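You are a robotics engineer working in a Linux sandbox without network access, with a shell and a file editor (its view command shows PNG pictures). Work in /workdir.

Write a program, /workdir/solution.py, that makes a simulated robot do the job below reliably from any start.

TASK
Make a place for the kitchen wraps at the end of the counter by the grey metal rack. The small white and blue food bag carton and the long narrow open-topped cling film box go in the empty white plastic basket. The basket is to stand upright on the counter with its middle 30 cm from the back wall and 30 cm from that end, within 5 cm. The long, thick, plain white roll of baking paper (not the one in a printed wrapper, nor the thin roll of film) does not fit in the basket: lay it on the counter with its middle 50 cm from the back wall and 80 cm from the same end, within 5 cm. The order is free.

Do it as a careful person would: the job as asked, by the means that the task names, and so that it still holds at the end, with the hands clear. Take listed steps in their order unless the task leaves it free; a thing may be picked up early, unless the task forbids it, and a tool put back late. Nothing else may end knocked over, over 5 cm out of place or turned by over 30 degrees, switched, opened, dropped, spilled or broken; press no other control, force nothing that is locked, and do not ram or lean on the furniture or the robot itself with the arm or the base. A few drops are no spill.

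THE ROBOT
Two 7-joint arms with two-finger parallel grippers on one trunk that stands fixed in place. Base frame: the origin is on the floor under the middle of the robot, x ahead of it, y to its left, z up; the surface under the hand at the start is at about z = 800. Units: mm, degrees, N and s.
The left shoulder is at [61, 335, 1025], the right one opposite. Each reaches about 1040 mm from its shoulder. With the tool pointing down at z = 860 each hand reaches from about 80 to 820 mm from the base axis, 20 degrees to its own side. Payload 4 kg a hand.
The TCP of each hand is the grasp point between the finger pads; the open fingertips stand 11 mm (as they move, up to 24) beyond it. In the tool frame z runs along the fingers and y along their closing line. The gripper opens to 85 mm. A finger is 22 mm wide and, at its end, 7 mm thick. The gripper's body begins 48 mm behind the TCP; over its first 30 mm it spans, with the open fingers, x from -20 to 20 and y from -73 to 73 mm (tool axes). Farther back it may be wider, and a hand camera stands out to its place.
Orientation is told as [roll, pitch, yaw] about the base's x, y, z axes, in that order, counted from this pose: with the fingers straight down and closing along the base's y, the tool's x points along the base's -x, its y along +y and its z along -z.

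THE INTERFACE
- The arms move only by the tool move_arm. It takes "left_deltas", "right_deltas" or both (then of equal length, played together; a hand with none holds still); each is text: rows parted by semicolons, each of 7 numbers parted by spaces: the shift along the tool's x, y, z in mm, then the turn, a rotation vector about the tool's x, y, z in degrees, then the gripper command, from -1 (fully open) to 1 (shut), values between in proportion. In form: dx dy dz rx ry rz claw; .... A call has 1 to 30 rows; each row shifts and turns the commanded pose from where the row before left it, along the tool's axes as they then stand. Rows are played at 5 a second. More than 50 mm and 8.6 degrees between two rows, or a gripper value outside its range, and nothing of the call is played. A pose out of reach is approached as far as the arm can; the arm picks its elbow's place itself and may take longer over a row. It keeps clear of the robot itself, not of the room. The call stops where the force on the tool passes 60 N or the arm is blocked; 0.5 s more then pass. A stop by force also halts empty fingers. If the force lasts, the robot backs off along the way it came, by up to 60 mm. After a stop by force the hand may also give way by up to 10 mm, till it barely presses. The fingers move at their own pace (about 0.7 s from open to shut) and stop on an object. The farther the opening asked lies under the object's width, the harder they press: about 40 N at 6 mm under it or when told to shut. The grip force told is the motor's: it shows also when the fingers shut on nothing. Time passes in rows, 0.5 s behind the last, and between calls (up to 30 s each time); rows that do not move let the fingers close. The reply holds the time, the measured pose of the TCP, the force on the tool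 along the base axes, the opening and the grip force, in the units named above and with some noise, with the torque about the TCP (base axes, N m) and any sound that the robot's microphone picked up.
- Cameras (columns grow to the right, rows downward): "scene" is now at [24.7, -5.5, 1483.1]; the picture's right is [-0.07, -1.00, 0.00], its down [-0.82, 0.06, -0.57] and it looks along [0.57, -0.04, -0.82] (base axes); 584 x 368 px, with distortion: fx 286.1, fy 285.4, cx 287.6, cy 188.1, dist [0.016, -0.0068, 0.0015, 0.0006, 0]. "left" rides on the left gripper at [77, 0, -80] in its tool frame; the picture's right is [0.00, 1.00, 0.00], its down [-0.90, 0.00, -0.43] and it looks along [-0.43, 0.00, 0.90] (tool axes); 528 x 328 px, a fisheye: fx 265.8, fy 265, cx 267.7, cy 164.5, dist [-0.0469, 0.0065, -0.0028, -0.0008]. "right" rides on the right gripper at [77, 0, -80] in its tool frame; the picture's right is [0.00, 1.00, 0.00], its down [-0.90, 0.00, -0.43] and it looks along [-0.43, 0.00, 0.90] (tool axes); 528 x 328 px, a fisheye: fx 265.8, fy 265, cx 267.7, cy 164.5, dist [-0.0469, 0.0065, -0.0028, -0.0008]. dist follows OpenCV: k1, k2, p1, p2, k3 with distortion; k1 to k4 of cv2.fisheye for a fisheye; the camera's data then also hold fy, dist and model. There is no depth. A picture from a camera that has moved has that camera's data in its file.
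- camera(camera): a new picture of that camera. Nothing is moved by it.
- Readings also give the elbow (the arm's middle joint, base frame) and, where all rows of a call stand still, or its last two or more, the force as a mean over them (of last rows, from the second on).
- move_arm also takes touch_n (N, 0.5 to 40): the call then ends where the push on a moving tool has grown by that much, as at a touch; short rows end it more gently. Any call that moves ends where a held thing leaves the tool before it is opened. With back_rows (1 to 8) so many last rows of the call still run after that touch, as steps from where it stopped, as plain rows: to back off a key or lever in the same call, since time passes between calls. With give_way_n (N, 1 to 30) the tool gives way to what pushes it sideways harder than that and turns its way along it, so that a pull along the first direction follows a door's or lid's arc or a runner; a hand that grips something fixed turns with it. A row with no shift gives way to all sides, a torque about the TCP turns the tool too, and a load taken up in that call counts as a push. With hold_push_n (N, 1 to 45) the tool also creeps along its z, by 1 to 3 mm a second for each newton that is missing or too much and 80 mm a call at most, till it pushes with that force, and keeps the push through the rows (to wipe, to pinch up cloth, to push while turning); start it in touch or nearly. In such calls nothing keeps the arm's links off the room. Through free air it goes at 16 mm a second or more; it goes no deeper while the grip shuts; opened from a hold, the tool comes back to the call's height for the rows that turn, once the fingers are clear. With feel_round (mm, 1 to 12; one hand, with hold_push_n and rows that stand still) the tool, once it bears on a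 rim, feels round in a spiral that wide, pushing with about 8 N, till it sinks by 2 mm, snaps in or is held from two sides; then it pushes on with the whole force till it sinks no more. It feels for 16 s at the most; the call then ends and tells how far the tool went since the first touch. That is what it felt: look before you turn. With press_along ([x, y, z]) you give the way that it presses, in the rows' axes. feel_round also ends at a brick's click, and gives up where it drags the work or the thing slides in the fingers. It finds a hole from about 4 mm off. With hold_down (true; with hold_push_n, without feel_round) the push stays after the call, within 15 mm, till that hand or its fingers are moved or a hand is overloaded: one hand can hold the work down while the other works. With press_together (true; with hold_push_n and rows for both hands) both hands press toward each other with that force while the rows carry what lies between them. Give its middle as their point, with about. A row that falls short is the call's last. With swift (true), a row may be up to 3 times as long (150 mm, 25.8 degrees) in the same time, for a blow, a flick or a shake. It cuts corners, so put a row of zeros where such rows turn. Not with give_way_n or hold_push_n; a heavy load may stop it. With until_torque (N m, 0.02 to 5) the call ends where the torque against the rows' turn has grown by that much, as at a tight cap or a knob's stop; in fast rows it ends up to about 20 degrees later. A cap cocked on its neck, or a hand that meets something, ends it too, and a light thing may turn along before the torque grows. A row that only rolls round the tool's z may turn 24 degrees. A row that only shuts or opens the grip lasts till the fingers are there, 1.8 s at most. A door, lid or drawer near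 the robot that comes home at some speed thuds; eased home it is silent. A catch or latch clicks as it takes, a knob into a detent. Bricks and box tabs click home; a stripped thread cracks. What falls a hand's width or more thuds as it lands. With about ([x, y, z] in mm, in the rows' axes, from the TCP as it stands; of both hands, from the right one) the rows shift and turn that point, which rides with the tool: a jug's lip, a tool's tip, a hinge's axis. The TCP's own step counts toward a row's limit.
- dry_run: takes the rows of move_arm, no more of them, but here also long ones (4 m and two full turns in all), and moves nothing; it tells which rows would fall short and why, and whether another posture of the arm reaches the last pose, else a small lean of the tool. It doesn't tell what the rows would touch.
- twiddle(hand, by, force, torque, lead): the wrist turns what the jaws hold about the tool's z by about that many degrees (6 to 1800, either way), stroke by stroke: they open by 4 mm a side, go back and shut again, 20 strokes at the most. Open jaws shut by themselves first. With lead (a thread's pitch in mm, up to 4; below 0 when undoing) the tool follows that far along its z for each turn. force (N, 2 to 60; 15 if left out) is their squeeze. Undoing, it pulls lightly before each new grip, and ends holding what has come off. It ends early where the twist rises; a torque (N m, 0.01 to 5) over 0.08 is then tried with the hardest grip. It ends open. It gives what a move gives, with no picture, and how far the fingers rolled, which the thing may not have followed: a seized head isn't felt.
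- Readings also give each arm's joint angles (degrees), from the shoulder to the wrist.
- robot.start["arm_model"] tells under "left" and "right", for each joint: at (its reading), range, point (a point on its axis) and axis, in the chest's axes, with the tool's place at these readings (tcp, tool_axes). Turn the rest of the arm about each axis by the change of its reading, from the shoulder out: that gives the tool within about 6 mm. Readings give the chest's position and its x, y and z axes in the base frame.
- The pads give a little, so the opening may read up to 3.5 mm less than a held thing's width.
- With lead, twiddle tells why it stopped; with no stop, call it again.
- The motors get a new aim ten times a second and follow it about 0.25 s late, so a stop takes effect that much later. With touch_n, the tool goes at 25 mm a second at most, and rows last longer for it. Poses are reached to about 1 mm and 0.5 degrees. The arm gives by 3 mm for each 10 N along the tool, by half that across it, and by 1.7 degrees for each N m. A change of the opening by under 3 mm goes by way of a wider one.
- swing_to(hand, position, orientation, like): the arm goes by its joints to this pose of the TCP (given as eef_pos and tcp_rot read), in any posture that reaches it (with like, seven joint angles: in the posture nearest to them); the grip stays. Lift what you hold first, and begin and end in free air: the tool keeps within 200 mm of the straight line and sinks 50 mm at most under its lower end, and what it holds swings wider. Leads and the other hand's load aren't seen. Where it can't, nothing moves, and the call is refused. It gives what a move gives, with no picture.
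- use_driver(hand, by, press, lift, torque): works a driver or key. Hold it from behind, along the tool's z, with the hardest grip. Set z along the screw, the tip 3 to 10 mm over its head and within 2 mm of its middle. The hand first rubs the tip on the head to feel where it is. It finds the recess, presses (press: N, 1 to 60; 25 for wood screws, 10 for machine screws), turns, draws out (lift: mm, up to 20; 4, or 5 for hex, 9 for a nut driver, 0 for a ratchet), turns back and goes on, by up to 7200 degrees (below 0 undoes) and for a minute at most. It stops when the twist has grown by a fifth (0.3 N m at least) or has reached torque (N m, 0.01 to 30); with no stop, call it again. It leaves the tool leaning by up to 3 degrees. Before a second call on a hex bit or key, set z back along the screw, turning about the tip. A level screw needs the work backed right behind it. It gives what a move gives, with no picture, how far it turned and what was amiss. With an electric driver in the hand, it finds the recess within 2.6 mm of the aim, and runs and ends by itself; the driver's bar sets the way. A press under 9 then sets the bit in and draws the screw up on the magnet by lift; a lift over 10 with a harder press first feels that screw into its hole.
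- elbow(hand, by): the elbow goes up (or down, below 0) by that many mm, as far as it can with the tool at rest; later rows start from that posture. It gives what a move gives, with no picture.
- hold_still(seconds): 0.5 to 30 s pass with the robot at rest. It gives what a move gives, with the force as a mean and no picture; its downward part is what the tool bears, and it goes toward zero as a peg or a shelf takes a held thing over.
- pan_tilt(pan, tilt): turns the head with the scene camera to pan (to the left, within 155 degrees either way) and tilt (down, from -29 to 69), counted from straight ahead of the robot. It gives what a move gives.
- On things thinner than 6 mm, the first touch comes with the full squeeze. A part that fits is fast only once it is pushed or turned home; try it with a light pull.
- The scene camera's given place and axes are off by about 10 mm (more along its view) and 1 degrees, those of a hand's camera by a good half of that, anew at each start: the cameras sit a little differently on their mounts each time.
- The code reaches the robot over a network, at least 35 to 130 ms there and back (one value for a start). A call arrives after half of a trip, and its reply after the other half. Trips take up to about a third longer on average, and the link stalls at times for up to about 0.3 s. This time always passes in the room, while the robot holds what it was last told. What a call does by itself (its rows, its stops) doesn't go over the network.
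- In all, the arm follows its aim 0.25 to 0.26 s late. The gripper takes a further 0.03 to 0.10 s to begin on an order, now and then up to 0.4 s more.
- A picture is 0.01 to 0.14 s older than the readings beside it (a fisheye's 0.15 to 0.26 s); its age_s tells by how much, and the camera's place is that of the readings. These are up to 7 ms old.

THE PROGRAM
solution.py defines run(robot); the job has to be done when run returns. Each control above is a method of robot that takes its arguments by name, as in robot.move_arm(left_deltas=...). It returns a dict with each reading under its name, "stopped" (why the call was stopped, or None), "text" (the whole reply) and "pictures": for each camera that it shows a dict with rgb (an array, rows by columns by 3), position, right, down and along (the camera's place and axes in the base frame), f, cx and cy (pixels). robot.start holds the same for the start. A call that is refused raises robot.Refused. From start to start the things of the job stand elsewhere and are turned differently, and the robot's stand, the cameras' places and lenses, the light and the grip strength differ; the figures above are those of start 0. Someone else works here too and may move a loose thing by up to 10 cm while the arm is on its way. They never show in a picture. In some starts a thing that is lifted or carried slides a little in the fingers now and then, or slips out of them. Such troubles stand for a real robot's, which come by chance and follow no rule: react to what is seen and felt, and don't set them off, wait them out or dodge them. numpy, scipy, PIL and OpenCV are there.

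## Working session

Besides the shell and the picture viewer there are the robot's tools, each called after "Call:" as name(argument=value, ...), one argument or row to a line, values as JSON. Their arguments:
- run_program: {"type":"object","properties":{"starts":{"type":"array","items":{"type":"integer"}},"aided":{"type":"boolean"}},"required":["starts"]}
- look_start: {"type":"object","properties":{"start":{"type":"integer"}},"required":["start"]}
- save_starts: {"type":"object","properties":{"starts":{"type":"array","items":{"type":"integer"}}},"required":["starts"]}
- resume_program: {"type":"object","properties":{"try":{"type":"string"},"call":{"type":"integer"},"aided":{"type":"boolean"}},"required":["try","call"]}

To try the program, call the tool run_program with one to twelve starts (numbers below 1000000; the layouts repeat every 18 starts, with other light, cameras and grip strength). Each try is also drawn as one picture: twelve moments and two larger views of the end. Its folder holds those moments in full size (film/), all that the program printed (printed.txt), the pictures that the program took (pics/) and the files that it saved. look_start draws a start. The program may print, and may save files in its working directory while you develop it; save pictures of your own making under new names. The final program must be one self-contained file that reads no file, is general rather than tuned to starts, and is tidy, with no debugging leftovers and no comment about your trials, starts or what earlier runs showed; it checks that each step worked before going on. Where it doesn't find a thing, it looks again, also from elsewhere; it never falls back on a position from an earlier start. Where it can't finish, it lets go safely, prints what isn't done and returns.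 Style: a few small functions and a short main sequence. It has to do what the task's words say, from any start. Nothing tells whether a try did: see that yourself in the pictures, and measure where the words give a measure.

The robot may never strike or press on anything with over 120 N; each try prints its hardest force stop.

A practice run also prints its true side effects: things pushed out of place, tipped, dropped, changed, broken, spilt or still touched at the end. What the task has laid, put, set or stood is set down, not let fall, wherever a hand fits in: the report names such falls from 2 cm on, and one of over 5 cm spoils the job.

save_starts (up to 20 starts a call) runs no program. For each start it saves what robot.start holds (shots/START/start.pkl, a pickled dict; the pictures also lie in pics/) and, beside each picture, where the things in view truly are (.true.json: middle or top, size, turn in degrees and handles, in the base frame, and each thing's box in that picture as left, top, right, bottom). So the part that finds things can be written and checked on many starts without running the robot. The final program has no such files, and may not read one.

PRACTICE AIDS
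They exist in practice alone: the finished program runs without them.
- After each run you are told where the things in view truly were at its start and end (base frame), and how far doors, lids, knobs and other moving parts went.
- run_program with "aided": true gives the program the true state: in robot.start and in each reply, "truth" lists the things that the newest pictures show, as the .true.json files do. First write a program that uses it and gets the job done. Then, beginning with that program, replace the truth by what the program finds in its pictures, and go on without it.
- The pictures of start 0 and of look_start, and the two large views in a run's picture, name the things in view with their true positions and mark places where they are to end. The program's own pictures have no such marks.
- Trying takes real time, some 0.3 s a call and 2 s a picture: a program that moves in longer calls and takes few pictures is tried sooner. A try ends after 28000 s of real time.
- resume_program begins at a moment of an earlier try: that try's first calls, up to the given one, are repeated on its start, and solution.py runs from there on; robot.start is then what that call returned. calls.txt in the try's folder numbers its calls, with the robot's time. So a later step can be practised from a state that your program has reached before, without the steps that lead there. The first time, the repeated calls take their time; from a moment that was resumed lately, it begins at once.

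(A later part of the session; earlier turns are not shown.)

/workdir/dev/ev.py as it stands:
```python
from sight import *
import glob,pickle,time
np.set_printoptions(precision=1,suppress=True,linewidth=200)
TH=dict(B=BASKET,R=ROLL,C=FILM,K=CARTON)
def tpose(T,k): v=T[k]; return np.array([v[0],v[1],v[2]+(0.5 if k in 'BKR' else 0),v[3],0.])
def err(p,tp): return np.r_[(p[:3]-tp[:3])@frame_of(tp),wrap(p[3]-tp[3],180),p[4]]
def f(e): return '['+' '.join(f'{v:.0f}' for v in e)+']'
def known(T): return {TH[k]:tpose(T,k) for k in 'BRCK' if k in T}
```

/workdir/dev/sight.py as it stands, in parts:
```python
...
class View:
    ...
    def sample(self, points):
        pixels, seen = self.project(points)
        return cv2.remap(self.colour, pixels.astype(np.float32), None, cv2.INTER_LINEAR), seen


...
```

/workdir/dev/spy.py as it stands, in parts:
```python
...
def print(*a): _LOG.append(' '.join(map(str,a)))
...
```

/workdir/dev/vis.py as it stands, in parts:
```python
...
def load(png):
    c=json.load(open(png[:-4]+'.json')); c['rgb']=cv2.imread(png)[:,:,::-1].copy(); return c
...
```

```bash
cd /workdir/dev; cat > t10.py <<'EOF'
from ev import *
M=pickle.load(open('mounts.pkl','rb'))
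def border(views,line,out):
    shifts=np.arange(0,700.); points=line+shifts[:,None,None]*out; score=0
    for view in views:
        beyond,seen=view.sample(points+4*out)
        dark=np.max([view.sample(points-back*out)[0] for back in (4,30,60,90)],0)
        score=score+(np.tanh(3*(beyond-dark).mean(-1))*seen).mean(1)/len(views)
    i=np.argmax(score); o=score.copy(); o[max(0,i-20):i+20]=-1
    return shifts[i],score[i],o.max()
for d in sorted(glob.glob('../runs/00[67]_start*')):
    P=pickle.load(open(d+'/pics.pkl','rb')); T=P[6][3]; V=[View(P[i][2],M[d,P[i][1]]) for i in (5,6)]; line=d[8:]; W,E=T['W']
    for h in (35,45,55):
        for v in V:
            s,sc,o=border([v],np.linspace((650,-500,800+h),(650,0,800+h),40),np.array([1.,0,0])); line+=f' {650+s-W:.0f}'
        line+=f' ({sc:.2f} {o:.2f}) |'
    for vv in ([V[0]],[V[1]],V):
        s,sc,o=border(vv,np.linspace((W-500,-300,800),(W-50,-300,800),40),np.array([0,-1.,0])); line+=f' {-300-s-E:.0f} ({sc:.2f} {o:.2f})'
    print(line)
EOF
python3 t10.py; grep -h "move" ../runs/007_start10/log.txt | sed -n 6,40p | cut -c1-200
```

```text
006_start4 14 29 (0.87 0.49) | 9 15 (0.85 0.50) | 3 0 (0.83 0.49) | 0 (0.55 -0.01) 4 (0.72 0.07) 2 (0.61 -0.04)
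006_start5 14 14 (0.90 0.73) | 7 -1 (0.89 0.71) | 1 -16 (0.89 0.71) | 5 (0.48 0.08) 0 (0.71 0.14) 2 (0.55 0.01)
006_start6 7 31 (0.89 0.48) | 3 17 (0.88 0.48) | -1 3 (0.87 0.48) | 6 (0.24 0.06) 3 (0.60 0.04) 4 (0.41 -0.01)
006_start7 9 30 (0.93 0.41) | 5 16 (0.92 0.41) | 1 2 (0.91 0.40) | 7 (0.26 0.07) 3 (0.67 0.04) 4 (0.45 -0.02)
007_start1 18 37 (0.89 0.36) | 11 20 (0.90 0.37) | 4 4 (0.89 0.37) | 1 (0.61 0.01) 4 (0.70 0.11) 3 (0.65 0.02)
007_start10 11 32 (0.86 0.61) | 5 17 (0.84 0.62) | 0 2 (0.83 0.61) | 2 (0.52 0.02) 4 (0.69 0.09) 4 (0.60 0.00)
007_start11 14 30 (0.64 0.22) | 8 14 (0.63 0.24) | 3 -1 (0.64 0.20) | 4 (0.25 0.06) 3 (0.79 0.04) 4 (0.52 -0.01)
007_start2 10 27 (0.85 0.28) | 6 13 (0.84 0.29) | 2 -1 (0.82 0.29) | 4 (0.28 0.07) 3 (0.65 0.15) 4 (0.46 0.06)
007_start3 9 27 (0.84 0.30) | 5 13 (0.83 0.33) | 1 -2 (0.83 0.30) | 0 (0.14 0.07) 4 (0.73 0.00) 2 (0.42 -0.06)
007_start6 11 31 (0.90 0.48) | 7 17 (0.89 0.49) | 2 3 (0.88 0.48) | 11 (0.28 0.04) 3 (0.61 0.05) 6 (0.35 0.01)
007_start8 13 32 (0.88 0.27) | 8 17 (0.88 0.27) | 2 3 (0.87 0.27) | 3 (0.53 -0.03) 5 (0.68 0.08) 5 (0.60 -0.02)
007_start9 12 25 (0.83 0.75) | 8 12 (0.82 0.75) | 3 -2 (0.80 0.72) | 6 (0.26 0.04) 3 (0.66 0.10) 5 (0.42 -0.00)
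#15 32.6 move l p[507 335 834] r[0 0 -167] q[-19 37 -26 103 22 45 -32] F[-0.2 0.0 -0.1] T[0.01 0.00 -0.01] o84.9 g0.1 
#18 34.5 move l p[507 336 834] r[0 0 -167] q[-19 37 -26 103 22 45 -32] F[-0.3 -0.2 -0.8] T[0.00 -0.01 -0.02] o47.8 g25.6 C(507, 335, 824, -167, 0) 
#19 36.3 move l p[507 335 973] r[-0 -0 -167] q[-23 26 -33 91 15 67 -27] F[0.0 0.0 -2.7] T[-0.01 -0.01 0.00] o47.8 g25.4 C(508, 336, 963, -166, 1) 
#21 39.2 move l p[474 9 970] r[0 0 171] q[17 38 -38 76 23 74 -46] F[-0.4 0.2 -2.4] T[-0.02 0.01 0.01] o47.8 g25.7 C(474, 9, 960, 171, 0) 
#24 40.3 move l p[475 10 960] r[-0 -0 171] q[17 38 -37 76 23 73 -46] F[0.6 0.3 -3.1] T[-0.01 -0.02 0.00] o47.8 g25.0 C(475, 10, 950, 171, 0) 
#25 46.1 move l p[476 10 841] r[-0 0 171] q[19 46 -33 86 28 57 -51] F[0.5 0.4 -1.2] T[0.05 0.29 -0.11] o47.8 g25.9 C(476, 10, 832, 171, 0) B(470, -28, 857, 171, 0) STOP stopped in row 4 (left hand): t
#26 47.0 move l p[476 9 841] r[-0 0 171] q[19 46 -33 86 28 57 -51] F[-0.2 0.0 0.6] T[0.01 0.00 0.01] o58.2 g0.0 
#27 48.4 move l p[475 10 942] r[-0 0 171] q[18 39 -36 78 23 70 -46] F[0.7 0.1 -0.1] T[-0.02 0.00 -0.01] o58.2 g0.2 
#28 49.9 move l p[441 16 1123] r[0 25 171] q[19 14 -38 85 28 69 -54] F[-0.2 0.4 0.1] T[0.04 -0.02 -0.03] o85.3 g0.1 
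#30 53.1 move l p[734 94 1064] r[-5 28 96] q[-2 58 -56 27 24 87 59] F[-0.7 0.4 0.5] T[0.03 -0.01 0.03] o85.3 g0.1 
#32 54.7 move l p[757 54 890] r[-1 20 98] q[5 71 -51 26 31 79 58] F[0.5 -0.9 0.6] T[-0.02 0.00 0.00] o85.3 g0.0 
#34 57.5 move l p[758 51 835] r[-0 20 98] q[5 75 -50 28 31 76 58] F[0.7 0.2 0.1] T[-0.02 0.01 0.00] o85.3 g0.1 
#37 58.8 move l p[758 51 835] r[-0 20 98] q[5 75 -50 28 31 75 58] F[-0.4 0.0 0.7] T[0.01 -0.01 -0.02] o63.8 g6.1 K(757, 52, 827, 98, 0) 
#38 60.7 move l p[757 52 976] r[-6 23 96] q[5 65 -53 26 31 82 57] F[0.2 1.0 -0.2] T[0.01 -0.01 0.00] o63.8 g6.1 K(758, 53, 967, 99, 6) 
#40 64.5 move l p[465 -64 976] r[0 20 171] q[36 30 -25 86 33 56 -63] F[0.2 -0.6 -0.7] T[0.01 -0.05 0.00] o63.8 g5.6 K(464, -63, 967, 172, 0) 
#43 65.5 move l p[464 -62 964] r[0 20 171] q[36 30 -24 88 33 54 -64] F[0.1 0.1 0.9] T[0.01 0.00 -0.01] o63.8 g5.8 K(463, -62, 956, 171, 0) 
#44 71.5 move l p[465 -63 838] r[0 20 171] q[40 40 -17 97 43 37 -77] F[0.4 -0.9 -0.5] T[-0.02 0.00 0.03] o63.3 g6.0 K(463, -63, 832, 171, 0) STOP stopped in row 4 (left hand): the force on the tool ch
#45 72.5 move l p[465 -64 839] r[0 20 171] q[40 40 -18 96 43 38 -76] F[0.3 -1.7 -0.1] T[0.02 0.00 0.02] o74.8 g0.2 K(463, -64, 830, 171, 0) 
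#46 73.8 move l p[462 -61 947] r[-0 20 171] q[37 32 -23 89 34 52 -66] F[0.7 0.2 0.3] T[-0.01 0.05 0.01] o74.8 g0.0 
#47 75.4 move l p[426 -59 1125] r[0 25 171] q[38 19 -28 76 30 73 -60] F[-0.1 -1.0 -0.3] T[0.00 -0.02 0.00] o85.0 g0.2 
#50 85.8 move r p[434 -22 1150] r[0 25 171] q[14 23 -61 76 45 89 -81] F[-0.1 0.9 0.3] T[0.04 0.00 0.03] o85.3 g0.0 
#52 87.9 move r p[447 -172 965] r[-18 -0 171] q[-40 37 -77 106 26 54 -52] F[-0.1 -0.6 -0.2] T[0.05 0.05 -0.02] o55.3 g0.0 
#55 91.3 move r p[451 -151 898] r[-18 -0 171] q[-31 41 -67 110 33 44 -58] F[0.4 0.2 0.7] T[0.00 0.00 -0.01] o55.3 g0.0 
#56 92.5 move r p[451 -151 898] r[-18 0 171] q[-31 41 -67 111 33 43 -58] F[0.6 1.8 -0.4] T[0.42 -0.08 0.04] o19.0 g37.1 K(463, -64, 832, 171, 0) C(476, 10, 832, 171, 1) B(470, -28, 858, 171, 0) 
#57 93.5 move r p[451 -151 900] r[-18 0 171] q[-30 40 -67 110 33 44 -58] F[-0.3 1.2 -0.9] T[0.13 -0.14 0.05] o19.0 g36.8 K(463, -66, 833, 171, 1) C(476, 8, 833, 171, 1) B(470, -29, 860, 171, 1) 
#58 96.6 move r p[483 -377 902] r[-18 -0 170] q[-60 49 -72 102 34 60 -30] F[0.1 1.8 -2.0] T[-0.10 -0.32 0.23] o19.0 g36.5 K(495, -292, 834, 170, 1) C(509, -218, 834, 171, 1) B(503, -255, 861, 171, 1) 
#59 99.8 move r p[681 -472 899] r[-18 0 171] q[-39 67 -64 47 38 85 -9] F[-2.1 0.7 -1.8] T[-0.13 -0.29 0.21] o19.0 g37.0 K(693, -385, 832, 171, 1) C(705, -311, 833, 172, 1) B(700, -349, 859, 172, 1) 
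#60 100.9 move r p[682 -471 898] r[-18 0 171] q[-39 67 -64 47 38 85 -10] F[-0.9 1.5 -3.0] T[-0.12 -0.54 0.03] o19.0 g36.8 C(706, -312, 832, 171, 1) B(700, -349, 859, 171, 1) 
#61 102.1 move r p[682 -472 899] r[-18 -0 171] q[-39 67 -63 47 38 85 -10] F[0.0 0.2 0.8] T[0.01 0.02 0.02] o55.1 g0.0 K(694, -386, 830, 171, 0) C(707, -312, 832, 171, 0) B(701, -351, 857, 171, 0) 
#62 103.2 move r p[679 -495 975] r[-18 0 171] q[-36 64 -64 34 37 98 -5] F[0.0 0.7 0.0] T[0.00 0.00 -0.03] o55.1 g0.1 
#63 105.0 move r p[665 -347 1150] r[-0 25 171] q[-31 35 -65 62 45 79 -33] F[0.4 0.3 0.3] T[-0.01 0.03 0.01] o84.9 g0.0 
#66 112.9 move l p[600 222 1066] r[0 25 -177] q[-4 19 -27 88 22 54 -33] F[1.0 -0.6 -0.5] T[0.01 0.01 0.02] o85.0 g0.0 
#68 114.5 move l p[632 224 890] r[0 10 -177] q[-2 41 -24 82 24 52 -32] F[-0.5 -0.8 -0.3] T[0.03 0.00 0.00] o85.0 g0.0 
#70 117.5 move l p[634 224 830] r[-0 10 -177] q[-1 45 -22 85 26 44 -35] F[0.4 0.1 -0.6] T[0.01 0.00 -0.02] o85.0 g0.0 
#73 119.3 move l p[634 224 831] r[-0 10 -177] q[-1 45 -22 85 26 45 -34] F[-0.3 1.3 1.1] T[0.08 0.26 -0.13] o51.0 g25.6 R(633, 224, 826, -177, 0) 
```

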